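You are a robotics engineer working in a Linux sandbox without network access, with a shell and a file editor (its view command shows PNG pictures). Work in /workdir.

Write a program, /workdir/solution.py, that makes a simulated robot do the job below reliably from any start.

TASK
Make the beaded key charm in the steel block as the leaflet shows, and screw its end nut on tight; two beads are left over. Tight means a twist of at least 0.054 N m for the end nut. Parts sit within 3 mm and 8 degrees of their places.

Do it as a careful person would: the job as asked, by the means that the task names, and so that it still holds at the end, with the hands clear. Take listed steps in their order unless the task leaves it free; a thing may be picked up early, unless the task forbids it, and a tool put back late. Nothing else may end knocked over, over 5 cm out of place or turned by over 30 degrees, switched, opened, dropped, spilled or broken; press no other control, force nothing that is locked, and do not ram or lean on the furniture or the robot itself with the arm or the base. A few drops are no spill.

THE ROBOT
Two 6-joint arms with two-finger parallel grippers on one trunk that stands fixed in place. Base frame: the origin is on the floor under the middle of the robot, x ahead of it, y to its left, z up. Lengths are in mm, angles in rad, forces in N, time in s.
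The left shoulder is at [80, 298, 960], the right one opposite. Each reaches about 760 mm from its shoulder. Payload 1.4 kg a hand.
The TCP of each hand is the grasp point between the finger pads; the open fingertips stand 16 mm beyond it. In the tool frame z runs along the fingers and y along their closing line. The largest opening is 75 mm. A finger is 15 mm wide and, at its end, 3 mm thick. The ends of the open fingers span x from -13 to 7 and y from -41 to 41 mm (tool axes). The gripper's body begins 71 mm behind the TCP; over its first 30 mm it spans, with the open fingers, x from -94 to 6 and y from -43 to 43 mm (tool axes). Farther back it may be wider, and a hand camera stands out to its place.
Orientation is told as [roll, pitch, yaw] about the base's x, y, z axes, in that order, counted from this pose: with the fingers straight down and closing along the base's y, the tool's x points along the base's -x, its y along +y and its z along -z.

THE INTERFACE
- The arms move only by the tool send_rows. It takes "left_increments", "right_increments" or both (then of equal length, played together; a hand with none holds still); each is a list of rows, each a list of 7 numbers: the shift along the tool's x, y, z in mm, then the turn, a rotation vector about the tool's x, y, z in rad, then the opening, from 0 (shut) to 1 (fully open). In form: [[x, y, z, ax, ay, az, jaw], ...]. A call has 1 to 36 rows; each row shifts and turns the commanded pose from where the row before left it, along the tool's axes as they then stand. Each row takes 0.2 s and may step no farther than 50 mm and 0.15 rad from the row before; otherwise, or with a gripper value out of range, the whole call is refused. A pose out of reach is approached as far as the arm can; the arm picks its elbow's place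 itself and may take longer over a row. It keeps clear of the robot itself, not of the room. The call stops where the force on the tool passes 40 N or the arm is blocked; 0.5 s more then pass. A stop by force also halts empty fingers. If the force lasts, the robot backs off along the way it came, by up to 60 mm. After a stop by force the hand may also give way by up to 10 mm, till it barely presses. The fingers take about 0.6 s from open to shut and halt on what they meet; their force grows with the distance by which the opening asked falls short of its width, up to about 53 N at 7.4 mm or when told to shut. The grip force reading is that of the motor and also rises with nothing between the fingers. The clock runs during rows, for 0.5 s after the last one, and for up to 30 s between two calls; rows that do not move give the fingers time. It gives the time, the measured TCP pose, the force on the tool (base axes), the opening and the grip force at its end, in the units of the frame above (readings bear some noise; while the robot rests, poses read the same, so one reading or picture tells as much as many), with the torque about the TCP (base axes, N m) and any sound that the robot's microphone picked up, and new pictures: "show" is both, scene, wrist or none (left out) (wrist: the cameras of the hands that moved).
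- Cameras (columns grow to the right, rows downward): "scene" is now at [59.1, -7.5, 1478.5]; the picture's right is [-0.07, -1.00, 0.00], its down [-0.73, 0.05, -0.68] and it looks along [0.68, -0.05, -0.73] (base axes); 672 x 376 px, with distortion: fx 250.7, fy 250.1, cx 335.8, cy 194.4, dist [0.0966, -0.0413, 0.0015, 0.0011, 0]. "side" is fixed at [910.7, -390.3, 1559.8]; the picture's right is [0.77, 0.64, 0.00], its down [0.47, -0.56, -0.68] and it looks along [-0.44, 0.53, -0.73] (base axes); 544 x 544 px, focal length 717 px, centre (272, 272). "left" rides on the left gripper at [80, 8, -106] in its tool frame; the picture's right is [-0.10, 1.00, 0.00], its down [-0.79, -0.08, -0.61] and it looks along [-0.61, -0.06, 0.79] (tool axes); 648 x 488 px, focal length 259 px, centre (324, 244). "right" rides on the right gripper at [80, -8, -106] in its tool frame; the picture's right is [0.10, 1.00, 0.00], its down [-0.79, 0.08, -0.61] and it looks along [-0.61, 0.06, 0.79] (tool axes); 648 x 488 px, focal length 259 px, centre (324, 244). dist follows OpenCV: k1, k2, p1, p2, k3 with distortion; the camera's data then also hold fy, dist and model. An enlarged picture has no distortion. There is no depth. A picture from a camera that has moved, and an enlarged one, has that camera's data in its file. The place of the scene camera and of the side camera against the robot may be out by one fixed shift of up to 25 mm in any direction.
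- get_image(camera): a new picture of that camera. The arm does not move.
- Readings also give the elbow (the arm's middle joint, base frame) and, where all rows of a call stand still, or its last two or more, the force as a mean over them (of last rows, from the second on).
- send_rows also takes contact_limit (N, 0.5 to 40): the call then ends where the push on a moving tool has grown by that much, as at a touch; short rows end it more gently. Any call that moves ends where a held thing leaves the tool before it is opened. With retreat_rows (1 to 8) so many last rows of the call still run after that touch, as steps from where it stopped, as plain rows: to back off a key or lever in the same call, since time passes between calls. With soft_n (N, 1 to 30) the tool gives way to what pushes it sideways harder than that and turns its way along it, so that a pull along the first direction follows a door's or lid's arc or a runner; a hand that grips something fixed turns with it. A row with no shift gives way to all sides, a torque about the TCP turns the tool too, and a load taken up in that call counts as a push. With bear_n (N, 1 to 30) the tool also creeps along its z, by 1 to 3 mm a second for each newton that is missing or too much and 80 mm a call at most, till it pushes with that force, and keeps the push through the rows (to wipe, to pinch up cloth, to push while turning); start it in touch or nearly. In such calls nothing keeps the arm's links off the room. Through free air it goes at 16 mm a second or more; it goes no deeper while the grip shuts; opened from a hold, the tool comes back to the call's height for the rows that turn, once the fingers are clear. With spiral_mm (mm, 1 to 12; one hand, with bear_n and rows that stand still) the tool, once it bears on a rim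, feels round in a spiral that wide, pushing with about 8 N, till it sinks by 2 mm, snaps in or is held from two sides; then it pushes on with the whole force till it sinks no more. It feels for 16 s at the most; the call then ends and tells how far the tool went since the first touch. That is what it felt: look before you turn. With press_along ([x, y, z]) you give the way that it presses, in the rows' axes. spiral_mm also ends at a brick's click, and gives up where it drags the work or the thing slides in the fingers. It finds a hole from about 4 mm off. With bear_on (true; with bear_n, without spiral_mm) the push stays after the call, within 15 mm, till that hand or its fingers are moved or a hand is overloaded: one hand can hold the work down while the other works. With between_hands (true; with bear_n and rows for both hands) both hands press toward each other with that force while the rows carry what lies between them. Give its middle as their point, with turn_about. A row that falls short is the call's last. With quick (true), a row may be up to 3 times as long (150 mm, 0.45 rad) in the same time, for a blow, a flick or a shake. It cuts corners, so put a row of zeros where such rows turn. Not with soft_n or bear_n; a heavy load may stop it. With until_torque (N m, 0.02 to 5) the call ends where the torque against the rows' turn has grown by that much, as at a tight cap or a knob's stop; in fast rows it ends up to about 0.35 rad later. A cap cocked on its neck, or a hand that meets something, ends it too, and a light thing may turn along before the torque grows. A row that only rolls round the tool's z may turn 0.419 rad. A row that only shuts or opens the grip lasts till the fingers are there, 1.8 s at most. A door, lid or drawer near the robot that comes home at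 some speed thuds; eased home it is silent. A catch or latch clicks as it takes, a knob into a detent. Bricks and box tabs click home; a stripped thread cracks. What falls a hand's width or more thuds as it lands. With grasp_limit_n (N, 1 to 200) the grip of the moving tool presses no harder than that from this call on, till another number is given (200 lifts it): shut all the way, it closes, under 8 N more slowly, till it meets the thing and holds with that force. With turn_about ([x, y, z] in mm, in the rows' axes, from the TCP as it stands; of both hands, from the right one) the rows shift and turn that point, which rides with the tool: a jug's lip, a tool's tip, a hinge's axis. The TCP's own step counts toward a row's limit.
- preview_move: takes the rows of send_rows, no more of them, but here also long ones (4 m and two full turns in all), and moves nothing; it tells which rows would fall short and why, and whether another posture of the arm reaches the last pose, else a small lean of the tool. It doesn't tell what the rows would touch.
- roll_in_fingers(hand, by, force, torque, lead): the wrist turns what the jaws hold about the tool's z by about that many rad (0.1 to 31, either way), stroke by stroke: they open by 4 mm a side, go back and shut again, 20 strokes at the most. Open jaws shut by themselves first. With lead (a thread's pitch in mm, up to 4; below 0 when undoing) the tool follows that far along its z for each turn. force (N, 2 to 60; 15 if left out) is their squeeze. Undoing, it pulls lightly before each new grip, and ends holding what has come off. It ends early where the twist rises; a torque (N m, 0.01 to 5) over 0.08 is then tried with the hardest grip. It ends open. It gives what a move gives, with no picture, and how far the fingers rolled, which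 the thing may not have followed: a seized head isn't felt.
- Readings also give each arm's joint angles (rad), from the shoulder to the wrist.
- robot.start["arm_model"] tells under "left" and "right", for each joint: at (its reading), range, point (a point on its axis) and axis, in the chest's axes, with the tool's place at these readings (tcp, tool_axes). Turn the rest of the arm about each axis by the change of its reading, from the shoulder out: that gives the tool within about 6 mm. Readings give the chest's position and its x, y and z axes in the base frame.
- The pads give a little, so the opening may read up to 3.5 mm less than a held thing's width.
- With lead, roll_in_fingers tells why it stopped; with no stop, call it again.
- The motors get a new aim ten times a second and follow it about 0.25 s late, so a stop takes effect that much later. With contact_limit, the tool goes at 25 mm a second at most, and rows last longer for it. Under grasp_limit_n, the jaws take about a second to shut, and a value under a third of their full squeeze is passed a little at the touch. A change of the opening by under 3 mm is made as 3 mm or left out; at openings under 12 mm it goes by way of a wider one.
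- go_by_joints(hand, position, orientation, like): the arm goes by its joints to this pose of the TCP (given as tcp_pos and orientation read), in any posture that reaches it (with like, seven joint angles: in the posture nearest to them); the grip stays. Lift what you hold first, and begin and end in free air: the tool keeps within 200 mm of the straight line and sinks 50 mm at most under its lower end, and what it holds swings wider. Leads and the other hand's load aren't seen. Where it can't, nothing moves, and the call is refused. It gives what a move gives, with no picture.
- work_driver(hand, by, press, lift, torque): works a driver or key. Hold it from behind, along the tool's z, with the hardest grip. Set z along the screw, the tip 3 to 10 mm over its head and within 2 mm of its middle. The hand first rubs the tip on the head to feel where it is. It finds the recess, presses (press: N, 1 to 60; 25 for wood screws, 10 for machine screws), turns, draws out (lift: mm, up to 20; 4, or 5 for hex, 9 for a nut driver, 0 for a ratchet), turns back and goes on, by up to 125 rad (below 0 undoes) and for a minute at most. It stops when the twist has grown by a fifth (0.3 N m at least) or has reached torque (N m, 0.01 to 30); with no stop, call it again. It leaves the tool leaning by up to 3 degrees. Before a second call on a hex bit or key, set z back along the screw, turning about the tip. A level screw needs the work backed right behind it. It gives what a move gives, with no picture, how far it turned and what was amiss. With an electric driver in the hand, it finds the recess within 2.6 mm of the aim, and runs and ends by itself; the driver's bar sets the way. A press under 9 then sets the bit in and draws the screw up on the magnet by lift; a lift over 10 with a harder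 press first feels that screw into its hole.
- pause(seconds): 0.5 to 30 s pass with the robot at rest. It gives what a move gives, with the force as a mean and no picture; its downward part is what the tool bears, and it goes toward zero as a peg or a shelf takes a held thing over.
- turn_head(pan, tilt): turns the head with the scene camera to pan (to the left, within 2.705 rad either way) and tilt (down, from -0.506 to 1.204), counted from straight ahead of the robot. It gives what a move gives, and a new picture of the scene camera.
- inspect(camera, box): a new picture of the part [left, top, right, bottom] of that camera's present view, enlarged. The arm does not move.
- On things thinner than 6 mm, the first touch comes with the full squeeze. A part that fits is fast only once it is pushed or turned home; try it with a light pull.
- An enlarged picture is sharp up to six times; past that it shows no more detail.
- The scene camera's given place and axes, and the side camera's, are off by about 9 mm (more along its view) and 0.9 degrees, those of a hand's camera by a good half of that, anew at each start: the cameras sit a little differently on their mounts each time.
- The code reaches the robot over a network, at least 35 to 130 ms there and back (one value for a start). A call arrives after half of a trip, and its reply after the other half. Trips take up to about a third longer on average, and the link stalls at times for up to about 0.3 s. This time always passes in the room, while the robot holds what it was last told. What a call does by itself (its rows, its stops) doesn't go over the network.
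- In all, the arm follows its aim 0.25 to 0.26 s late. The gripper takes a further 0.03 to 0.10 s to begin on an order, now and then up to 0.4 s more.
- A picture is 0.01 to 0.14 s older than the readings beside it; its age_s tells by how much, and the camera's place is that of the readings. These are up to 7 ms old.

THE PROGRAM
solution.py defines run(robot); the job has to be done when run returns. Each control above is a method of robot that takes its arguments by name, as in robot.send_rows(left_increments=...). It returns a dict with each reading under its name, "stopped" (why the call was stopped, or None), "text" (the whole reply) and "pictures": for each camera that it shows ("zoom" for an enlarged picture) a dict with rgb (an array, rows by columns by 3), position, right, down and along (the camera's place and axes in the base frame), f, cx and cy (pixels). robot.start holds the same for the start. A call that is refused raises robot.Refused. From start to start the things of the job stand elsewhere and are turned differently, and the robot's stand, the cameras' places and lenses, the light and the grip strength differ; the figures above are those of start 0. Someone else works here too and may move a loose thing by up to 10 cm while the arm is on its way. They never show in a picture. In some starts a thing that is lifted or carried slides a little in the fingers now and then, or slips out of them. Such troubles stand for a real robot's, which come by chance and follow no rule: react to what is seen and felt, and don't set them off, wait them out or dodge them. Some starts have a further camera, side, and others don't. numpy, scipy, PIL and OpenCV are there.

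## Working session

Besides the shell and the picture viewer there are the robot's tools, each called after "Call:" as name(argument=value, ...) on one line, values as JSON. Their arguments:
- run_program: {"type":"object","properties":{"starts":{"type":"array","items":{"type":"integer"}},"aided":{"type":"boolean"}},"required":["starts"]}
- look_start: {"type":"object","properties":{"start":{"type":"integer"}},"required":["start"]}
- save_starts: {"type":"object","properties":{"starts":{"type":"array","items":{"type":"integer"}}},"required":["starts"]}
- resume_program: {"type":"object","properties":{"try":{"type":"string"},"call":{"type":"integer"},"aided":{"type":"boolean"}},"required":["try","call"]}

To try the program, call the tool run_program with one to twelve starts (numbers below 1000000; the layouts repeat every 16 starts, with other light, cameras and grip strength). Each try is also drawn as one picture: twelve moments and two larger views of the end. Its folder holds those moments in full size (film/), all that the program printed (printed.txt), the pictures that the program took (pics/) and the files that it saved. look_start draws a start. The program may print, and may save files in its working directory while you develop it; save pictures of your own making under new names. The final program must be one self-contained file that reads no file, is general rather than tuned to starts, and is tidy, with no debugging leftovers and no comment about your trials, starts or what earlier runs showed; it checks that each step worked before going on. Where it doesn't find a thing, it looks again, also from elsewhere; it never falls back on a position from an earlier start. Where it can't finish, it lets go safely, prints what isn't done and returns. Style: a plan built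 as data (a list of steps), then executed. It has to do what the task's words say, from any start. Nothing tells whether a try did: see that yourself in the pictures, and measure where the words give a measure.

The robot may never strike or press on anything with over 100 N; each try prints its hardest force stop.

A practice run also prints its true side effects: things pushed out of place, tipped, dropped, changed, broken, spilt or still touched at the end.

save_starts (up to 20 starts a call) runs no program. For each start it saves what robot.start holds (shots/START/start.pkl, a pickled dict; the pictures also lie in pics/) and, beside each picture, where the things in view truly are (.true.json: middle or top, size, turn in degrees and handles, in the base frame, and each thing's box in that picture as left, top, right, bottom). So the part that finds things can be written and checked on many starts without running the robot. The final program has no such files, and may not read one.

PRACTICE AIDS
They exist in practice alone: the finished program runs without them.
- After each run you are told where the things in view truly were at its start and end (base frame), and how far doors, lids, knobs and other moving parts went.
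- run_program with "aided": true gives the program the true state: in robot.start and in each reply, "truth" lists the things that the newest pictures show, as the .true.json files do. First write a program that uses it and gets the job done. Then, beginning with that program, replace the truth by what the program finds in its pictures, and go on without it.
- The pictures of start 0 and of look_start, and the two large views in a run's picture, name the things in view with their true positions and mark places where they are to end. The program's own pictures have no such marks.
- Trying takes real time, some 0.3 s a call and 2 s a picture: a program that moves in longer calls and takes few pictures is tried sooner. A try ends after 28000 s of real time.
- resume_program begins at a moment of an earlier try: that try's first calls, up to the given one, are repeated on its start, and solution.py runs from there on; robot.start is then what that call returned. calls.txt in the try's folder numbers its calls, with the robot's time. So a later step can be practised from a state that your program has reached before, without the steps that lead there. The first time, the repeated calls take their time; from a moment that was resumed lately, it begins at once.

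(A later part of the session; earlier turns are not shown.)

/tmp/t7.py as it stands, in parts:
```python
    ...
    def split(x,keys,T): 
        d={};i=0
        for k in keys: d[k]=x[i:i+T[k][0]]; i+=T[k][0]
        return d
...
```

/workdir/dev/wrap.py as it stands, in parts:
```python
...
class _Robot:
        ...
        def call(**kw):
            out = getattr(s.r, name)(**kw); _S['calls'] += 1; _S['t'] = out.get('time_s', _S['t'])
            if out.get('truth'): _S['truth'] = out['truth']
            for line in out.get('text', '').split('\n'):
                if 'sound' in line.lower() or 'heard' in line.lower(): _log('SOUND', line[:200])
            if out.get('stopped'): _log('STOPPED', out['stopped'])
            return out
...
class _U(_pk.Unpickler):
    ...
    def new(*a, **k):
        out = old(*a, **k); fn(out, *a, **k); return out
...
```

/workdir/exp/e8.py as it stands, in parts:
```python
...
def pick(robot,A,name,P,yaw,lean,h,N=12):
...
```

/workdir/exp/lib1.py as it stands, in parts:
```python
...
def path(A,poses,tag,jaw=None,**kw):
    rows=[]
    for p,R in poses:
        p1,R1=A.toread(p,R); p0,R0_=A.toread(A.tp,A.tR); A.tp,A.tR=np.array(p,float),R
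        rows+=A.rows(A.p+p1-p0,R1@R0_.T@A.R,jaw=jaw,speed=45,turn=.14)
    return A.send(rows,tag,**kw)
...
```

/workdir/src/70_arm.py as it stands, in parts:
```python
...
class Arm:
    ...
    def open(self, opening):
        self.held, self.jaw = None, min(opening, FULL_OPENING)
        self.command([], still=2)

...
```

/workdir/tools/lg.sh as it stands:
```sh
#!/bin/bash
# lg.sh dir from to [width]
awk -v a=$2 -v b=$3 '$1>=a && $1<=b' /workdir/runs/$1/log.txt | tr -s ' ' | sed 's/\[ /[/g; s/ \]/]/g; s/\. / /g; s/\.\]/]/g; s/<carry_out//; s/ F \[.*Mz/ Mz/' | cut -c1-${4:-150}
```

View /workdir/view/a.png

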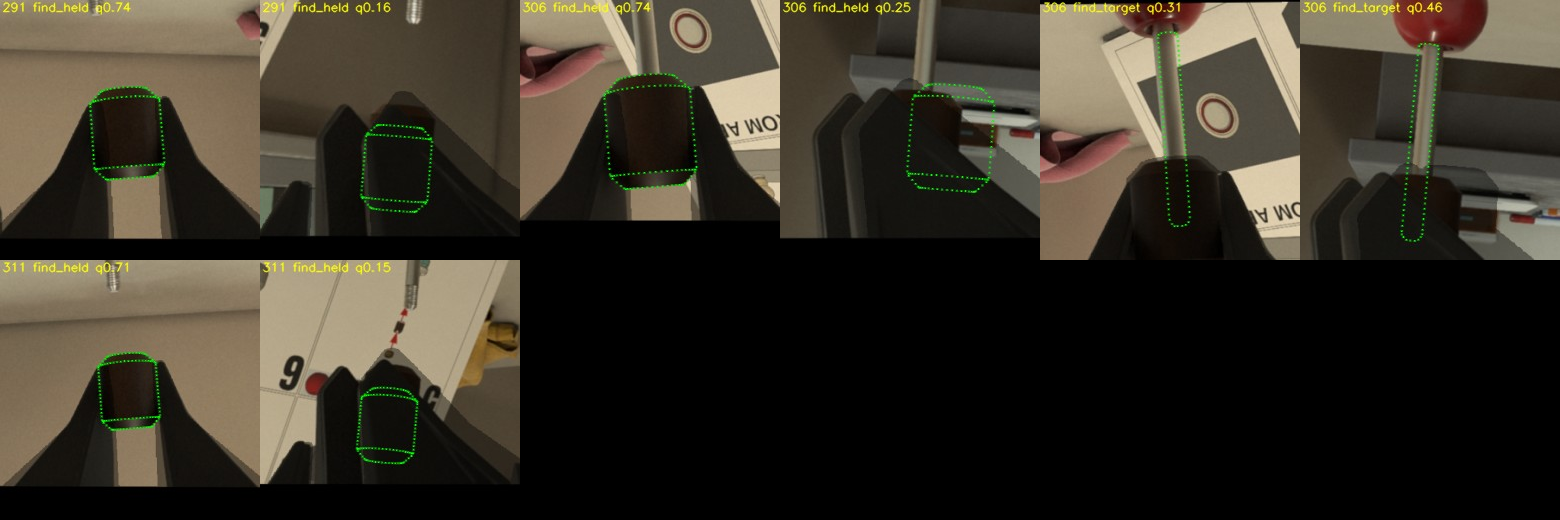

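```bash
cd /workdir; cat > tools/pick.py <<'E'
# pick.py cols run:call,call[:key] ... -> sheet
import glob,os,sys
from PIL import Image
cols=int(sys.argv[1]); F=[]
for a in sys.argv[2:]:
    r,calls,*key=a.split(':')
    for c in calls.split(','): F+=sorted(glob.glob('/workdir/runs/%s/obs/%03d_*%s*.jpg'%(r,int(c),''.join(key))),key=lambda f:[int(x) for x in os.path.basename(f)[:-4].split('_') if x.isdigit()])
M=Image.new('RGB',(260*cols,260*((len(F)+cols-1)//cols)))
for k,f in enumerate(F): M.paste(Image.open(f),(k%cols*260,k//cols*260))
M.save('/workdir/view/a.png')
E
tools/lg.sh 026_start3 218 226 | grep "held\|hold"; tools/lg.sh 026_start12 360 382 | grep "held\|hold"; tools/lg.sh 026_start2 286 291 | grep travel; python tools/pick.py 6 026_start3:222,226:held 026_start12:366,367,371:held; grep -h " hold .*target" runs/026_*/log.txt | tr -s ' ' | sed 's/\[ /[/g' | awk '{print $5}' | sort -n | awk '{a[NR]=$1} END{print a[1],a[2],a[5],a[int(NR/2)],a[NR-5],a[NR-1],a[NR],NR}'
```

```text
 220 278 obs find_held q [61 65] shift [-0.2 -0.3 1.2] [5.6 -0.3 -0.3] z [1.3 -2.9 100]
 220 278 hold [-1.1 -0.5 14.5] [-50.2 -0.2 -86.5] target [-1.6 -4.8 112.8] load [3.1 -2 21] yaw -70.0 apart 128
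 223 279 obs find_held q [60 38] shift [-0.7 1.7 0.6] [2.1 -0.5 1.8] z [2.9 -18.2 98.3]
 223 279 hold [-0.6 -0.4 14.2] [-50.2 -0.2 -86.5] target [-1.1 -6.9 111.7] load [-1.2 2.3 15.9] yaw -70.2 apart 127
 226 281 obs find_held q [59 37] shift [-0.5 1.2 0.7] [3.2 -0.4 2.8] z [3.9 -20.3 97.8]
 226 281 hold [-0.3 -0.4 13.8] [-50.2 -0.2 -86.5] target [-1.8 -5.1 111.3] load [-0.2 -2 15.9] yaw -70.2 apart 126
 363 447 CHECKPOINT holding
 367 456 obs find_held q [49 63] shift [-3.1 -0 -0.8] [-1.2 2.1 -1.1] z [-0.2 1.5 100]
 367 456 hold [0.1 3 15.9] [-86.2 1.3 -50.6] target [-0.6 -3.2 113] load [-1.4 4.3 19.7] yaw 49.7 apart 132
 371 458 obs find_held q [51 68] shift [-0.5 -3.9 -0.2] [-0.4 1.3 -0.9] z [-1 -2.4 100]
 371 458 hold [0.7 1.9 15] [-86.2 1.6 -50.7] target [0.5 -5.1 113.3] load [-1.8 -0.3 11.5] yaw 49.7 apart 135
 376 463 CHECKPOINT holding
 380 469 obs find_held q [58 52] shift [-1 -2.4 -0.1] [3.5 0.6 -1.3] z [0.7 -0.9 100]
 380 469 hold [-0.6 0.4 16.9] [-86.3 0.4 -50.5] target [1.2 1.4 113.5] load [2.2 -3.2 21.3] yaw 9.4 apart 126
 288 385 l travel<line_up<thread 13 at [567.4 20.4 917] yl -61 53 lag [-0.8 -1.9 -2.1] [0.1 -0.2 -0.1] o 14.8 12 Mz -0.05
 289 386 r travel<line_up<thread 1 at [529.9 -70.2 935.7] yl 70 60 lag [1.1 -0.9 0.2] [-0 0 -0.2] o 38.3 0 Mz 0.08
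-0.5 -0.5 -0.4 -0. 0.4 1.9 3. 111
```

View /workdir/view/a.png

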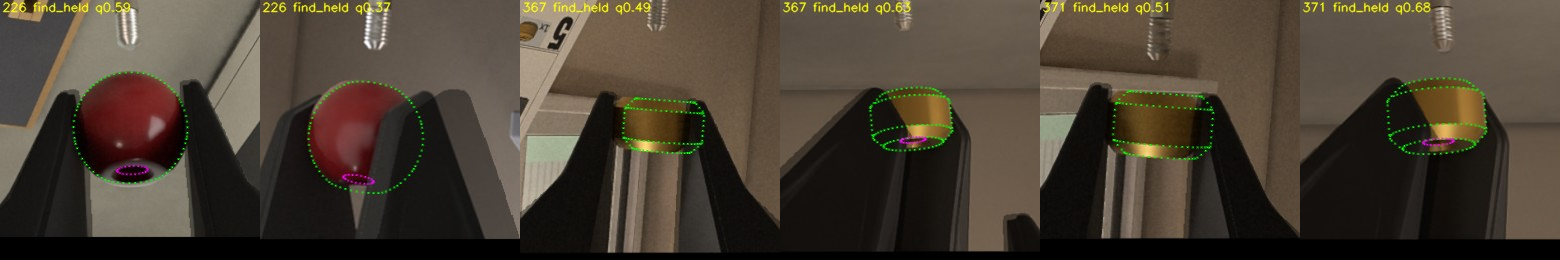

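```bash
cd /workdir; wc -l src/*.py; cat src/10_geometry.py src/20_vision.py
```

```text
  209 src/10_geometry.py
  341 src/20_vision.py
  113 src/30_things.py
  133 src/40_survey.py
   86 src/50_calibration.py
  188 src/60_room.py
  285 src/70_arm.py
  245 src/80_plan.py
  387 src/90_job.py
   52 src/95_run.py
 2039 total
"""Makes the beaded key charm: bar into the block, seven beads onto it, end nut screwed tight.

The head camera finds the things. Each arm's true geometry is then measured against the block and
the boards. Every part is measured again from close by before it is taken, and once more in the
fingers, by both hand cameras, before it is put in its place. Lengths are in mm.
"""
from dataclasses import dataclass, field
from functools import cached_property, lru_cache

import cv2
import numpy as np
from numpy.lib.stride_tricks import sliding_window_view
from scipy.optimize import linear_sum_assignment
from scipy.spatial.distance import cdist
from scipy.spatial.transform import Rotation

# ---------------------------------------------------------------------------------- geometry

EYE = np.eye(3)
UP = EYE[2]
DOWNWARD = np.diag([-1.0, 1.0, -1.0])
TABLE = 740.0
rad = np.radians


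class Trouble(Exception):
    """A step did not work; it may work when it is tried afresh."""


def norm(v):
    return np.linalg.norm(v, axis=-1)


def unit(v):
    return v / np.maximum(norm(v), 1e-9)[..., None]


def dot(a, b):
    return (a * b).sum(-1)


def rotate(R, v):
    return np.einsum('...ij,...j->...i', R, v)


def about(axis, angle):
    """Turns about the x (0), y (1) or z (2) axis, by one angle or by an array of them."""
    R = np.zeros(np.shape(angle) + (3, 3))
    i, j = (axis + 1) % 3, (axis + 2) % 3
    R[..., axis, axis] = 1
    R[..., i, i] = R[..., j, j] = np.cos(angle)
    R[..., j, i] = np.sin(angle)
    R[..., i, j] = -R[..., j, i]
    return R


def turn(vector):
    return Rotation.from_rotvec(vector).as_matrix()


def turn_of(R):
    return Rotation.from_matrix(R).as_rotvec()


def swing(a, b):
    """The shortest turn that takes the direction a to the direction b."""
    axis = np.cross(a, b)
    return turn(unit(axis) * np.arctan2(norm(axis), dot(a, b))[..., None])


def degrees_between(a, b):
    return np.degrees(np.arccos(np.clip(dot(unit(a), unit(b)), -1, 1)))


def heading(v):
    return np.arctan2(v[..., 1], v[..., 0])


def hand(yaw, lean, roll=0.0):
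    """Tool axes for fingers that lean out of the vertical toward the heading yaw (all in rad)."""
    return about(2, yaw) @ about(1, -np.asarray(lean)) @ about(0, roll) @ DOWNWARD


def grid(*ranges):
    """All combinations of the ranges, as one flat array for each."""
    return [g.ravel() for g in np.meshgrid(*ranges, indexing='ij')]


class Pose:
    """A rigid frame, or an array of them: place p and axes R."""

    def __init__(self, p, R=EYE):
        p, R = np.asarray(p, float), np.asarray(R, float)
        count = np.broadcast_shapes(p.shape[:-1], R.shape[:-2])
        self.p, self.R = np.broadcast_to(p, count + (3,)), np.broadcast_to(R, count + (3, 3))

    def __matmul__(self, other):
        return Pose(self.p + rotate(self.R, other.p), self.R @ other.R)

    def __getitem__(self, index):
        return Pose(self.p[index], self.R[index])

    def __len__(self):
        return len(self.p)

    @property
    def z(self):
        return self.R[..., 2]

    def inverse(self):
        back = np.swapaxes(self.R, -1, -2)
        return Pose(-rotate(back, self.p), back)

    def at(self, point):
        return self.p + rotate(self.R, np.asarray(point, float))

    def place(self, points):
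        return self.p[..., None, :] + points @ np.swapaxes(self.R, -1, -2)

    def local(self, points):
        return (points - self.p) @ self.R

    def moved(self, shift):
        return Pose(self.p + shift, self.R)

    def turned(self, R, centre):
        return Pose(centre + rotate(R, self.p - centre), R @ self.R)

    def nudged(self, step):
        """Shifted by step[:3] and turned by step[3:], both in the frame's own axes."""
        return self @ Pose(step[:3], turn(step[3:]))

    def toward(self, other, share):
        return Pose(self.p + share * (other.p - self.p), self.R @ turn(share * turn_of(self.R.T @ other.R)))


# ---------------------------------------------------------------------------------- the arms

SIDES = {'left': 1, 'right': -1}
SHOULDER, UPPER_ARM, FOREARM, WRIST = 20.0, 264.0, np.array([245.0, 0, 60]), 74.0
FLANGE_TO_TCP = np.array([-44.0, 0, -166.3])
JOINT_LOW = np.array([-2.0, -1.536, -1.536, -3.107, -1.536, -2.059])
JOINT_HIGH = np.array([2.0, 2.059, 1.3, -0.035, 1.536, 2.059])
FULL_OPENING = 75.0


def arm_base(side):
    return np.array([60.0, 300.0 * SIDES[side], 960.0])


def arm_chain(side, q):
    """Shoulder, elbow, both wrist joints and the tool's pose at the joint angles q."""
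    R = about(2, q[..., 0])
    points = [arm_base(side) + SHOULDER * R[..., 0]]
    for joint, link in ((1, UPPER_ARM * UP), (2, FOREARM), (3, -WRIST * UP)):
        R = R @ about(1, q[..., joint])
        points.append(points[-1] + R @ link)
    R = R @ about(0, q[..., 4]) @ about(2, q[..., 5])
    return points, Pose(points[-1] + R @ FLANGE_TO_TCP, R @ DOWNWARD)


def tool_at(side, q):
    return arm_chain(side, q)[1]


def joints_for(side, tool):
    """Joint angles, elbow up, that put the tool at a pose; nan where it is out of reach."""
    wrist = tool.at(FLANGE_TO_TCP) - arm_base(side)
    yaw = heading(wrist)
    M = about(2, -yaw) @ tool.R @ DOWNWARD
    pitch = np.arctan2(M[..., 0, 2], M[..., 2, 2])
    out = norm(wrist[..., :2]) - SHOULDER + WRIST * np.sin(pitch)
    rise = wrist[..., 2] + WRIST * np.cos(pitch)
    forearm = norm(FOREARM)
    cosine = (out ** 2 + rise ** 2 - UPPER_ARM ** 2 - forearm ** 2) / (2 * UPPER_ARM * forearm)
    bend = np.arccos(np.where(np.abs(cosine) <= 1, cosine, np.nan))
    shoulder = np.arctan2(out, rise) - np.arctan2(forearm * np.sin(bend), UPPER_ARM + forearm * np.cos(bend))
    elbow = bend - np.arctan2(FOREARM[0], FOREARM[2])
    return np.stack([yaw, shoulder, elbow, pitch - shoulder - elbow, np.arcsin(np.clip(-M[..., 1, 2], -1, 1)),
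                     np.arctan2(M[..., 1, 0], M[..., 1, 1])], -1)


def joint_room(q):
    """How far, in rad, the tightest joint is from its limit or the elbow from being stretched."""
    low = np.where(np.arange(6) == 2, -1.05, JOINT_LOW)
    return np.nan_to_num(np.minimum(q - low, JOINT_HIGH - q).min(-1), nan=-1.0)


@dataclass
class Calibration:
    """How an arm truly stands against what its readings tell, and where its camera (eye) sits on the tool."""
    side: str
    eye: Pose
    errors: np.ndarray = field(default_factory=lambda: np.zeros(17))
    SPREAD = np.r_[rad([1, 1, 1, 3, 3, 3]), 10, 10, 10, rad([0.6, 0.6]), 2.5, 2.5, 2.5, rad([0.5, 0.5, 0.5])]

    def __post_init__(self):
        self.offsets, shift, tilt, slip, twist = np.split(self.errors, [6, 9, 11, 14])
        self.base = Pose(shift).turned(turn([*tilt, 0]), arm_base(self.side))
        self.twist = Pose(slip, turn(twist))

    def tool(self, q):
        return self.base @ tool_at(self.side, q + self.offsets) @ self.twist

    def joints(self, tool):
        return joints_for(self.side, self.base.inverse() @ tool @ self.twist.inverse()) - self.offsets

    def camera(self, q):
        return self.tool(q) @ self.eye


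# ---------------------------------------------------------------------------------- pictures

CHANNELS = np.array([[1 / 3, 1 / 3, 1 / 3], [0.7, -0.7, 0], [0.35, 0.35, -0.7]], np.float32)
DIRECTIONS = 24
FAINT = 0.06


def sample(image, uv):
    """The image between its pixels; zero outside it."""
    shape = uv.shape[:-1] + image.shape[2:]
    if not uv.size:
        return np.zeros(shape)
    return cv2.remap(image, uv.reshape(len(uv), -1, 2).astype(np.float32), None, cv2.INTER_LINEAR).reshape(shape)


def camera_pose(picture):
    axes = np.array([picture['right'], picture['down'], picture['along']], float).T
    left, _, right = np.linalg.svd(axes)
    return Pose(picture['position'], left @ right)


class View:
    """A picture without distortion, the pose of its camera, and which of its pixels are of use."""

    def __init__(self, rgb, pose, f, centre, free=None):
        self.rgb, self.pose, self.f, self.centre = rgb, pose, f, np.asarray(centre, float)
        self.free = np.ones(rgb.shape[:2], np.float32) if free is None else free

    @classmethod
    def of(cls, picture, pose):
        return cls(picture['rgb'].astype(np.float32), pose, picture['f'], [picture['cx'] - 0.5, picture['cy'] - 0.5])

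    def project(self, points):
        local = self.pose.local(points)
        return self.centre + self.f * local[..., :2] / np.maximum(local[..., 2:], 1)

    def ray(self, uv):
        flat = (uv - self.centre) / self.f
        return np.concatenate([flat, np.ones_like(flat[..., :1])], -1) @ self.pose.R.T

    def on_level(self, uv, height):
        ray = self.ray(uv)
        return self.pose.p + ray * ((height - self.pose.p[2]) / np.minimum(ray[..., 2], -1e-3))[..., None]

    def scale(self, point):
        """Pixels to the mm at that point."""
        return self.f / max(self.pose.local(point)[2], 1.0)

    def shows(self, points):
        return sample(self.free, self.project(np.reshape(points, (-1, 3)))) > 0.5

    def cover(self, solids, margin):
        """Gives up the pixels that these convex things, grown by a margin in mm, take."""
        for solid in solids:
            solid = solid[self.pose.local(solid)[:, 2] > 5]
            if len(solid) > 2:
                outline = cv2.convexHull(np.round(self.project(solid)).astype(np.int32))
                cv2.fillConvexPoly(self.free, outline, 0)
                cv2.polylines(self.free, [outline], True, 0, int(2 * margin * self.scale(solid.mean(0))) + 1)
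        return self

    def patch(self, point, size, scale, R=None):
        """What the camera would show round a point if it faced it, or had the axes R; size in mm."""
        R = swing(self.pose.z, unit(point - self.pose.p)) @ self.pose.R if R is None else R
        pose = Pose(self.pose.p, R)
        local = pose.local(point)
        scale = min(scale, self.scale(point) * 1.3)
        width, height = (np.broadcast_to(size, 2) * scale).astype(int)
        out = View(np.zeros((height, width, 3), np.float32), pose, scale * local[2],
                   np.array([width, height]) / 2 - scale * local[:2])
        uv = self.project(pose.p + 100 * out.ray(np.stack(np.meshgrid(np.arange(width), np.arange(height)), -1)))
        blur = 0.4 * self.scale(point) / scale
        out.rgb = sample(cv2.GaussianBlur(self.rgb, (0, 0), blur) if blur > 0.5 else self.rgb, uv)
        out.free = (sample(self.free, uv) > 0.99).astype(np.float32)
        return out

    @cached_property
    def slopes(self):
        """The picture's gradients along u and v, scaled to the height of a step; and its brightness."""
        image = cv2.GaussianBlur(self.rgb @ CHANNELS.T, (0, 0), 0.8)
        usable = cv2.erode(self.free, np.ones((5, 5)))[..., None]
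        du, dv = (0.4 * usable * cv2.Sobel(image, cv2.CV_32F, *order) for order in ((1, 0), (0, 1)))
        return du, dv, cv2.GaussianBlur(image[..., 0], (0, 0), 3) + 25

    @cached_property
    def evidence(self):
        """How much each pixel speaks for an edge: [any or bright side known, direction, v, u]."""
        du, dv, level = self.slopes
        total = np.sqrt(dot(du, du) + dot(dv, dv)) + 1e-6
        crest = cv2.dilate(total, np.ones((5, 5)))
        ridge = total / (crest + FAINT * level)
        maps = np.empty((2, DIRECTIONS) + total.shape, np.float32)
        for k in range(DIRECTIONS):
            angle = 2 * np.pi * k / DIRECTIONS
            across = du * float(np.cos(angle)) + dv * float(np.sin(angle))
            maps[0, k] = ridge * (norm(across) / total) ** 8
            maps[1, k] = maps[0, k] * np.sign(across[..., 0])
        return (maps - 0.2) * self.free


# ---------------------------------------------------------------------------------- shapes

@dataclass
class Edges:
    """Short pieces of edge. A sided one is brighter to its right; faces tell when it is in sight."""
    ends: np.ndarray
    weight: np.ndarray
    sided: np.ndarray
    faces: np.ndarray

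    def __getitem__(self, index):
        return Edges(self.ends[index], self.weight[index], self.sided[index], self.faces[index])

    @staticmethod
    def along(path, faces, weight=1.0, sided=False, step=1.0):
        """The pieces of a path of points, between faces with these normals (one pair for each leg)."""
        path = np.asarray(path, float)
        lengths = norm(np.diff(path, axis=0))
        marks = np.r_[0, np.cumsum(lengths)]
        at = np.linspace(0, marks[-1], max(int(marks[-1] / step), 1) + 1)
        points = np.stack([np.interp(at, marks, column) for column in path.T], -1)
        legs = np.searchsorted(marks, (at[1:] + at[:-1]) / 2) - 1
        return Edges(np.stack([points[:-1], points[1:]], 1), np.full(len(legs), weight), np.full(len(legs), sided),
                     np.broadcast_to(faces, (len(lengths), 2, 3))[legs])

    @staticmethod
    def joined(many):
        return Edges(*(np.concatenate([getattr(e, name) for e in many]) for name in ('ends', 'weight', 'sided', 'faces')))


@dataclass
class Shape:
    """What can be seen of a thing: the outlines of convex solids, stacked along z, and marks such as creases."""
    solids: list
    marks: list = field(default_factory=list)
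    step: float = 1.0
    dark: bool = False

    @cached_property
    def all_marks(self):
        return Edges.joined(self.marks)

    @cached_property
    def points(self):
        return np.concatenate(self.solids or [self.all_marks.ends[:, 0]])

    def edges(self, view, pose):
        """The pieces in sight, with their middles and normals in the picture; the weight goes by length."""
        eye, found, hulls = pose.local(view.pose.p), [], []
        for solid in self.solids:
            corners = view.project(pose.place(solid))
            order = cv2.convexHull(corners.astype(np.float32), returnPoints=False)[:, 0]
            hulls.append(corners[np.r_[order, order[0]]])
            found.append(Edges.along(solid[np.r_[order, order[0]]], UP, sided=self.dark, step=self.step))
        if self.marks:
            marks = self.all_marks
            found.append(marks[dot(marks.faces, unit(eye - marks.ends[:, :1])).min(1) > 0.12])
        edges = Edges.joined(found)
        uv = view.project(pose.place(edges.ends))
        for solid, hull in zip(self.solids, hulls) if len(hulls) > 1 else ():
            low, high, z = solid[:, 2].min(), solid[:, 2].max(), edges.ends[:, 0, 2]
            beyond = (z < low + 0.01) & (eye[2] > low) | (z > high - 0.01) & (eye[2] < high)
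            inside = dot(uv.mean(1)[:, None] - hull[1:], unit(np.diff(hull, axis=0)[:, ::-1] * [1, -1])).max(1) < -1
            edges, uv = edges[~(beyond & inside)], uv[~(beyond & inside)]
        run = uv[:, 1] - uv[:, 0]
        edges.weight = edges.weight * norm(run) / view.scale(pose.p)
        return edges, uv.mean(1), unit(run[:, ::-1] * [1, -1])


def ring(radius, z, sides=32):
    """A closed polygon about the z axis, clockwise from above; radius is that of its flats."""
    angle = -2 * np.pi * (np.arange(sides + 1) + 0.5) / sides
    reach = radius / np.cos(np.pi / sides) if sides < 16 else radius
    return np.stack([reach * np.cos(angle), reach * np.sin(angle), np.full(sides + 1, z)], -1)


def rectangle(length, width, z):
    return ring(0.5, z, 4) * [length, width, 1]


def prism(length, width, low, high):
    return np.concatenate([rectangle(length, width, low), rectangle(length, width, high)])


def lathe(profile, sides=32):
    return np.concatenate([ring(radius, z, sides) for radius, z in profile])


def creases(rings, weight, step=1.0):
    """The creases of a solid that is made of these rings, from the bottom up, and has flat ends."""
    rings = np.array(rings)
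    walls = unit(np.cross(np.diff(rings, axis=0)[:, :-1], np.diff(rings, axis=1)[:-1]))
    caps = np.broadcast_to(UP, walls.shape[1:])[None]
    normals = np.concatenate([-caps, walls, caps])
    marks = [Edges.along(path, np.stack(normals[k:k + 2], 1), weight, step=step) for k, path in enumerate(rings)]
    if walls.shape[1] < 16:
        marks += [Edges.along(rings[:, k], walls[:, [k - 1, k]], weight, step=step) for k in range(walls.shape[1])]
    return marks


def mouth(path, end, weight=1.5, step=0.7):
    """The rim of a dark opening in the upper (end 1) or lower (-1) face."""
    return Edges.along(path[::end], end * UP, weight, True, step)


# ---------------------------------------------------------------------------------- finding and fitting

def search(view, shape, poses, reach):
    """Slides the shape across the picture by up to reach mm, in each of the poses.

    Gives the best score for each, and the poses shifted to where they had it.
    """
    pixels = int(reach * view.scale(poses.p[0]))
    padded = np.pad(view.evidence, ((0, 0), (0, 0), (pixels + 1,) * 2, (pixels + 1,) * 2))
    windows = sliding_window_view(padded, (2 * pixels + 1,) * 2, axis=(2, 3))
    limit = np.array(windows.shape[3:1:-1]) - 1
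    scores, shifts = np.zeros(len(poses)), np.zeros((len(poses), 3))
    for k in range(len(poses)):
        edges, uv, normal = shape.edges(view, poses[k])
        u, v = np.clip(np.round(uv).astype(int) + 1, 0, limit).T
        direction = np.round(heading(normal) * DIRECTIONS / (2 * np.pi)).astype(int) % DIRECTIONS
        total = np.tensordot(edges.weight.astype(np.float32), windows[edges.sided.astype(int), direction, v, u], 1)
        _, scores[k], _, where = cv2.minMaxLoc(total)
        shifts[k, :2] = (np.array(where) - pixels) / view.scale(poses.p[k])
    return scores, poses.moved(shifts @ view.pose.R.T)


@dataclass
class Match:
    """Points of a shape and the picture's edges that they belong on."""
    view: View
    points: np.ndarray
    targets: np.ndarray
    normals: np.ndarray
    weight: np.ndarray
    length: float

    def misses(self, pose):
        return dot(self.view.project(pose.place(self.points)) - self.targets, self.normals)

    def support(self, pose):
        """The length of edge, in mm, that the picture bears out."""
        return (self.weight * np.exp(-0.5 * self.misses(pose) ** 2)).sum()


def match(view, shape, pose, reach):
    """For each piece of the shape's edges, the likeliest edge in the picture within reach pixels."""
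    edges, uv, normal = shape.edges(view, pose)
    steps = np.arange(-reach - 1, reach + 1.1, 0.5)
    line = uv[:, None] + steps[:, None] * normal[:, None]
    du, dv, level = (sample(image, line) for image in view.slopes)
    across = du * normal[:, None, :1] + dv * normal[:, None, 1:]
    strength = norm(across)
    merit = strength / (strength + FAINT * level + 1e-6) * (strength ** 2 / (dot(du, du) + dot(dv, dv) + 1e-6)) ** 4
    merit[edges.sided[:, None] & (across[..., 0] < 0)] = 0
    before, here, after = strength[:, :-2], strength[:, 1:-1], strength[:, 2:]
    merit = merit[:, 1:-1] * ((here >= before) & (here > after))
    best = np.arange(len(uv)), (merit * np.exp(-0.5 * (steps[1:-1] / reach) ** 2)).argmax(1)
    offset = steps[1:-1][best[1]] + 0.25 * ((after - before) / np.maximum(2 * here - before - after, 1e-6))[best]
    return Match(view, edges.ends.mean(1), uv + offset[:, None] * normal, normal, edges.weight * merit[best],
                 (edges.weight * sample(view.free, uv)).sum())


def solve(misses, weight, x, spread, noise, rounds=3):
    """Robust least squares in x, which is expected near 0 with the given spread."""
    for _ in range(rounds):
        error = misses(x)
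        slope = np.stack([misses(x + 1e-4 * s * e) - error for s, e in zip(spread, np.eye(len(x)))], 1) / 1e-4
        step = np.zeros(len(x))
        for _ in range(4):
            trust = weight / (noise ** 2 + (error + slope @ step) ** 2)
            step = -np.linalg.solve(slope.T @ (trust[:, None] * slope) + np.eye(len(x)),
                                    slope.T @ (trust * error) + x / spread)
        x = x + step * spread
    return x


def fit(sights, poses, spread, reaches=(6, 4, 2.5, 1.5)):
    """Draws shapes onto the edges of pictures. sights are pairs of view and shape; poses(x) has a pose for each."""
    spread = np.asarray(spread, float)
    x = np.zeros(len(spread))
    for reach in reaches:
        matches = [match(view, shape, pose, reach) for (view, shape), pose in zip(sights, poses(x))]
        weight = np.concatenate([m.weight / (4 * shape.step) for m, (_, shape) in zip(matches, sights)])
        x = solve(lambda x: np.concatenate([m.misses(pose) for m, pose in zip(matches, poses(x))]),
                  weight, x, spread, reach / 3, rounds=1)
    return x, matches


@dataclass
class Seen:
    """A thing as several views show it: its pose in each, and the share of its edges that each bears out."""
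    views: list
    poses: Pose
    quality: np.ndarray
    score: float

    @property
    def sights(self):
        return unit(self.poses.p - np.array([view.pose.p for view in self.views]))


def observe(views, shape, guesses, reach, freedom=0.12, tries=4):
    """Finds a shape within reach mm of one of the guessed poses, turned alike in all views."""
    points = guesses[::max(len(guesses) // 20, 1)].place(shape.points).reshape(-1, 3)
    middle = (points.min(0) + points.max(0)) / 2
    size = 2 * (norm(points - middle).max() + reach + 3)
    fine = [view.patch(middle, size, 6) for view in views]
    found = [search(view.patch(middle, size, 2.5), shape, guesses, reach) for view in fine]
    totals = sum(scores for scores, _ in found)
    results = []
    for _ in range(min(tries, len(guesses))):
        best = totals.argmax()
        totals[np.einsum('kij,ij->k', guesses.R, guesses.R[best]) > 1 + 2 * np.cos(2 * freedom)] -= 1e3
        start = Pose([poses.p[best] for _, poses in found], guesses.R[best])
        axes = np.array([view.pose.R for view in fine])

        def poses(x):
            return Pose(start.p + rotate(axes, x[3:].reshape(-1, 3)), turn(x[:3]) @ start.R)

        x, matches = fit([(view, shape) for view in fine], poses, np.r_[[freedom] * 3, [2, 2, 3] * len(views)])
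        support = np.array([m.support(pose) for m, pose in zip(matches, poses(x))])
        length = np.array([m.length for m in matches])
        results.append(Seen(fine, poses(x), support / np.maximum(length, 20), (support - 0.2 * length).sum()))
    return max(results, key=lambda seen: seen.score)


def fuse(points, directions, along, across):
    """The likeliest place, from points that are each known to within along in their direction and across else."""
    outer = directions[:, :, None] * directions[:, None, :]
    trust = outer / np.reshape(along, (-1, 1, 1)) ** 2 + (EYE - outer) / np.reshape(across, (-1, 1, 1)) ** 2
    return np.linalg.solve(trust.sum(0), rotate(trust, points).sum(0))


def triangulate(points, sights):
    """Where two lines of sight through these points cross as seen from above, and how high each is there."""
    ahead = np.linalg.solve(sights[:, :2].T * [1, -1], (points[1] - points[0])[:2])
    crossing = points + ahead[:, None] * sights
    return crossing[0, :2], crossing[:, 2]
```

```bash
cd /workdir; cat src/30_things.py src/40_survey.py
```

```text
# ---------------------------------------------------------------------------------- the things of the job

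BLOCK_SIZE, BOARD_SIZE = (80.0, 60.0, 28.0), (150.0, 130.0, 6.0)
SLOT = mouth(rectangle(17, 5, BLOCK_SIZE[2]), 1, 1.0, 2.0)
BLOCK = Shape([prism(*BLOCK_SIZE[:2], 0, BLOCK_SIZE[2])],
              creases([rectangle(*BLOCK_SIZE[:2], z) for z in (0, BLOCK_SIZE[2])], 1.0, 4.0) + [SLOT], 4.0)
BLOCK_TOP = Shape([rectangle(*BLOCK_SIZE)], [SLOT], 5.0)
BOARD = Shape([prism(142, 122, BOARD_SIZE[2] - 1, BOARD_SIZE[2])], step=6.0, dark=True)


def on_table(x, y, yaw):
    return Pose([x, y, TABLE], about(2, yaw))


def slid(pose, step):
    """A pose shifted by step[:2] on the table and turned by step[2] about the vertical."""
    return Pose(pose.p + [step[0], step[1], 0], about(2, step[2]) @ pose.R)


def hole(end, height, sides=32):
    return mouth(ring(2.55 if sides > 6 else 2.3, end * (height / 2 - 0.8), sides), end)


def chamfered(radius, height, flat, band, sides=32):
    """A bead with a straight band round its middle and a chamfer from there to each flat end."""
    rings = [ring(r, z, sides) for r, z in ((flat, -height / 2), (radius, -band / 2), (radius, band / 2), (flat, height / 2))]
    return Shape([np.concatenate(rings)], creases(rings, 0.6) + [hole(end, height, sides) for end in (1, -1)])


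def ball(radius, height):
    angles = np.linspace(-1, 1, 11) * np.arcsin(height / 2 / radius)
    return Shape([lathe(radius * np.stack([np.cos(angles), np.sin(angles)], 1))], [hole(end, height) for end in (1, -1)])


def directions(step, limit):
    """Evenly spread directions, up to limit degrees from the vertical."""
    return np.array([hand(yaw, rad(tilt))[:, 2] * -1 for tilt in np.arange(0, limit + 1, step)
                     for yaw in np.linspace(0, 2 * np.pi, max(1, round(360 / step * np.sin(rad(tilt)))), endpoint=False)])


@dataclass(eq=False)
class Kind:
    """A kind of part. Its z axis is the one that runs up the rod; width is what the fingers close on."""
    name: str
    shape: Shape
    width: float
    height: float
    colour: tuple
    ball: bool = False
    faceted: bool = False
    one_way: bool = False

    @property
    def points(self):
        return self.shape.points

    @property
    def thinnest(self):
        return min(self.width, self.height)

    @cached_property
    def turns(self):
        """All ways in which it may be turned, as far as they look different."""
        axes = swing(UP, unit(directions(12.85, 180 if self.one_way else 90) + [1e-6, 0, 0]))
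        return (axes[:, None] @ about(2, rad(np.arange(0, 60, 15) if self.faceted else [0]))).reshape(-1, 3, 3)


NUT_PROFILE = [(5, -7.5), (7, -6.2), (8, -3.6), (8, 2.5), (7, 5.3), (4.7, 6.8), (2.5, 7.5)]
BRASS = Kind('brass spacer bead', chamfered(8, 10, 6, 6), 15.5, 10, (0.17, -0.52, -0.25))
BIRCH = Kind('round birch bead', ball(10.5, 18), 20.5, 18, (0.15, -0.26, -0.15), ball=True)
TEAL = Kind('teal faceted bead', chamfered(10, 17, 6.5, 9, 6), 20, 17, (-0.82, 0.07, -0.55), faceted=True)
WHITE = Kind('white disc bead', chamfered(12.5, 11, 10.5, 7), 24.5, 11, (-0.03, 0.02, 0.3))
RED = Kind('round red bead', ball(9.5, 16), 18.5, 16, (0.95, 0.05, -0.8), ball=True)
WALNUT = Kind('walnut barrel bead', chamfered(8, 20, 5.5, 15), 15.5, 20, (0.26, -0.15, -1.0))
BLUE = Kind('round blue bead', ball(10, 17), 19.5, 17, (-0.31, 0.58, -0.65), ball=True)
YELLOW = Kind('yellow faceted bead', chamfered(9, 15, 5.8, 8, 6), 18, 15, (0.21, -1.06, -0.35), faceted=True)
NUT = Kind('end nut', Shape([lathe(NUT_PROFILE)], [mouth(ring(2.2, -6.7), -1)]), 15.5, 15, (0, 0, -0.2), one_way=True)

ROD, TAB, COLLAR, THREAD = 113.0, 15.7, 3.0, 7.0
PITCH, THREAD_TURNS, NUT_ENDS = 0.7, 6, 0.7


def rod(low, high=ROD):
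    """The bar's rod between two heights over the underside of its collar."""
    return lathe([(2, low), (2, high - 1), (1.2, high)], 16)


def bar_shape(length):
    """The bar's tab with its eye, its collar and so much of its rod."""
    tab = np.array([rectangle(width, 4, z) for width, z in ((10, -TAB), (16, 3 - TAB), (16, 0))])
    corners = [Edges.along(tab[:, k], np.sign(tab[0, k]) * EYE[:2]) for k in range(4)]
    eye = [Edges.along(ring(3.6, 2 * face)[:, [0, 2, 1]] - 8.3 * UP, face * EYE[1]) for face in (1, -1)]
    collar = [ring(radius, z) for radius, z in ((8, 0), (8, COLLAR - 0.6), (7.4, COLLAR))]
    return Shape([np.concatenate(tab), np.concatenate(collar), rod(COLLAR, length)], corners + eye + creases(collar, 0.6))


def slot_rim(chamfer, facing):
    """The inner (facing -1) or outer (1) rim of the slot's mouth; it bounds the dark on the far or the near side."""
    path = rectangle(16.6 + 2 * chamfer, 4.7 + 2 * chamfer, chamfer - 0.4)
    return Edges.along(path, facing * unit(np.cross(UP, np.diff(path, axis=0)))[:, None], 1.0, True, 0.5)


BAR = Kind('charm bar', bar_shape(ROD), 4, ROD + TAB, (0, 0, 0), one_way=True)
BAR_FOOT = bar_shape(30)
STANDING_BAR = Shape(BAR.shape.solids[1:], step=2.0)
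OPEN_SLOT = Shape([], [slot_rim(0, -1), slot_rim(0.4, 1)])
SEATED_BAR = Shape(BAR_FOOT.solids[1:])

BEADS = [BRASS, BIRCH, TEAL, WHITE, RED, WALNUT, BRASS]
CHARM = [BAR, *BEADS, NUT]
LEFT_OVER = [BLUE, YELLOW]


# ---------------------------------------------------------------------------------- the survey

PLAN_AXES = about(2, np.pi / 2) @ DOWNWARD


def find_flat(view, top, shape, height, middle, taken):
    """The pose of the block or a board, from its top face, in a picture of the table; None if not there."""
    plan = view.patch(np.r_[middle[:2], TABLE + height], (1100, 700), 0.35, PLAN_AXES).cover(taken, 4)
    scores, poses = search(plan, top, Pose(np.r_[middle[:2], TABLE], about(2, rad(np.arange(0, 180, 4)))), 480)
    start = poses[scores.argmax()]
    sight = unit(start.p - view.pose.p)
    x, (found,) = fit([(view, shape)], lambda x: [slid(start, x).moved(x[3] * sight)], (5, 5, 0.1, 40), (5, 4, 2.5, 1.5))
    seen = found.support(slid(start, x).moved(x[3] * sight)) > 0.4 * found.length
    return (slid(start, x), found) if seen else None


def find_landmarks(view, middle):
    """The block and both boards: shape, pose and match of each. None unless all three are there."""
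    found = []
    for top, shape, size in ((BOARD, BOARD, BOARD_SIZE), (BOARD, BOARD, BOARD_SIZE), (BLOCK_TOP, BLOCK, BLOCK_SIZE)):
        flat = find_flat(view, top, shape, size[2], middle, [f[1].place(prism(*BOARD_SIZE[:2], 0, 6)) for f in found])
        if flat is None:
            return None
        found.append((shape, *flat))
    return found[::-1]


LEAFLET_CORNERS = np.array([(40, 210, 130), (0, 210, 0), (0, -210, 0), (40, -210, 130)], float)
LEAFLET = Shape([], [Edges.along(LEAFLET_CORNERS, -EYE[0], 1.0, True, 6.0)], 6.0)


def find_leaflet(view, block):
    """The pose of the middle of the leaflet's foot; None if no leaflet stands near."""
    middle = block.p + [200, 0, 0]
    plan = view.patch(middle + [100, 0, 0], (1000, 700), 0.6, PLAN_AXES)
    scores, poses = search(plan, LEAFLET, Pose(middle, about(2, rad(np.arange(-35, 36, 1.5)))), 160)
    start = poses[scores.argmax()]
    x, (found,) = fit([(view, LEAFLET)], lambda x: [slid(start, x)], (5, 5, 0.03), (4, 2.5))
    return slid(start, x) if found.weight.sum() > 0.3 * found.length else None


@dataclass
class Spot:
    """Something about as round and as large as a bead."""
    view: View
    place: np.ndarray
    roundness: float
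    colour: np.ndarray


def colour_at(view, place, grey):
    """Redness, blueness and brightness round a place, against the colour grey of the table."""
    u, v = grid(*[np.linspace(-5, 5, 9) * view.scale(place)] * 2)
    red, green, blue = np.log((np.median(sample(view.rgb, view.project(place) + np.stack([u, v], 1)), 0) + 10) / (grey + 10))
    return np.array([red - green, blue - green, (red + green + blue) / 3])


def colour_misfit(kind, colour):
    """How unlike a kind a colour is; about 1 for the right kind."""
    wanted = np.array(kind.colour)
    return norm((colour - wanted) / np.r_[0.07 + 0.17 * np.abs(wanted[:2]), 0.35])


def round_spots(view, grey):
    patch = view.patch(view.on_level(np.array(view.free.shape[::-1]) / 2, TABLE), 520, 1.0)
    evidence = np.pad(patch.evidence[0], ((0, 0), (16, 16), (16, 16)))
    height, width = patch.free.shape
    best = np.zeros((height, width), np.float32)
    for radius in np.arange(6.5, 14, 0.75):
        total = np.zeros_like(best)
        for k in range(DIRECTIONS):
            u, v = np.round(16 + radius * about(2, 2 * np.pi * k / DIRECTIONS)[:2, 0]).astype(int)
            total += evidence[k, v:v + height, u:u + width]
        best = np.maximum(best, total / DIRECTIONS)
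    best = cv2.GaussianBlur(best, (0, 0), 0.8) * cv2.erode(patch.free, np.ones((13, 13)))
    v, u = np.nonzero((best == cv2.dilate(best, np.ones((15, 15)))) & (best > 0.07))
    places = patch.on_level(np.stack([u, v], 1), TABLE + 11)
    return [Spot(view, place, roundness, colour_at(view, place, grey)) for place, roundness in zip(places, best[v, u])]


def distinct(spots):
    kept = []
    for spot in sorted(spots, key=lambda s: -s.roundness):
        if all(norm(spot.place - other.place) > 12 for other in kept):
            kept.append(spot)
    return kept[:30]


def find_thread(view, tip, reach):
    """The rod's tip within reach mm of a guess, from the ribs of its thread over the smooth shaft; None if not seen."""
    sight = unit(tip - view.pose.p)
    right = unit(np.cross(sight, UP))
    base = tip - THREAD * UP + 2 * np.cross(right, UP)
    patch = view.patch(base, (2 * reach + 10, 2 * reach + 44), 8, np.stack([right, np.cross(sight, right), sight], 1))
    across = patch.scale(base)
    along = across * norm(sight[:2])
    grey = cv2.GaussianBlur(np.log(patch.rgb.mean(-1) + 25), (0, 0), 0.2 * across, sigmaY=0.5)
    ribs = np.abs(grey - cv2.GaussianBlur(grey, (1, 0), 0, sigmaY=0.3 * along))
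    ribs = np.log(np.clip(cv2.GaussianBlur(ribs, (1, 0), 0, sigmaY=0.2 * along) / 0.004, 1, 10))
    ribs[cv2.erode(patch.free, np.ones((9, 5))) == 0] = 0.8

    def mean(image, middle, width, top, bottom):
        shift = np.float32([[1, 0, -middle * across], [0, 1, -(top + bottom) / 2 * along]])
        return cv2.warpAffine(cv2.blur(image, (int(width * across) | 1, int((bottom - top) * along) | 1)), shift, image.shape[::-1])

    score = (mean(ribs, 0, 3.6, -5.5, 0) - mean(ribs, 0, 3, 0, 8) + (mean(ribs, 0, 3.6, -1.5, 0) - mean(ribs, 0, 3, 0, 1.5)) / 2
             + sum(1.5 * mean(patch.evidence[0, 0], side, 0.6, 0, 14) for side in (-2, 2)))
    (u, v), du, dv = np.round(patch.project(base)).astype(int), int(reach * across), int(reach * along)
    _, best, _, where = cv2.minMaxLoc(score[v - dv:v + dv + 1, u - du:u + du + 1])
    return tip + right * (where[0] - du) / across - UP * (where[1] - dv) / along if best > 1.6 else None


def find_standing_bar(spots):
    """The bar, from the spot that is its collar; None if it does not stand."""
    upright = swing(UP, directions(3, 9))
    found = [observe([s.view], STANDING_BAR, Pose(s.view.on_level(s.view.project(s.place), TABLE + 25) - COLLAR * UP, upright),
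                     4, 0.02, 1) for s in spots if norm(s.colour[:2]) < 0.3]
    return max([seen for seen in found if seen.quality[0] > 0.3 and seen.score > 25], key=lambda s: s.score, default=None)


def identify(spots, kinds, ruled_out):
    """Which spot is which of the kinds: for each, how it is seen, or None."""
    cost, found = np.zeros((len(kinds), len(spots) + len(kinds))), {}
    for k, kind in enumerate(kinds):
        for s, spot in enumerate(spots):
            misfit = colour_misfit(kind, spot.colour)
            if misfit < 3.5 and not any(other is kind and norm(place - spot.place) < 15 for other, place in ruled_out):
                if (kind, s) not in found:
                    found[kind, s] = observe([spot.view], kind.shape, Pose(spot.place, kind.turns), 3, tries=2)
                cost[k, s] = min(0.05 * misfit ** 2 + 0.25 - found[kind, s].quality[0] - spot.roundness, 0)
    return [found[kinds[k], s] if cost[k, s] < 0 else None for k, s in zip(*linear_sum_assignment(cost))]
```

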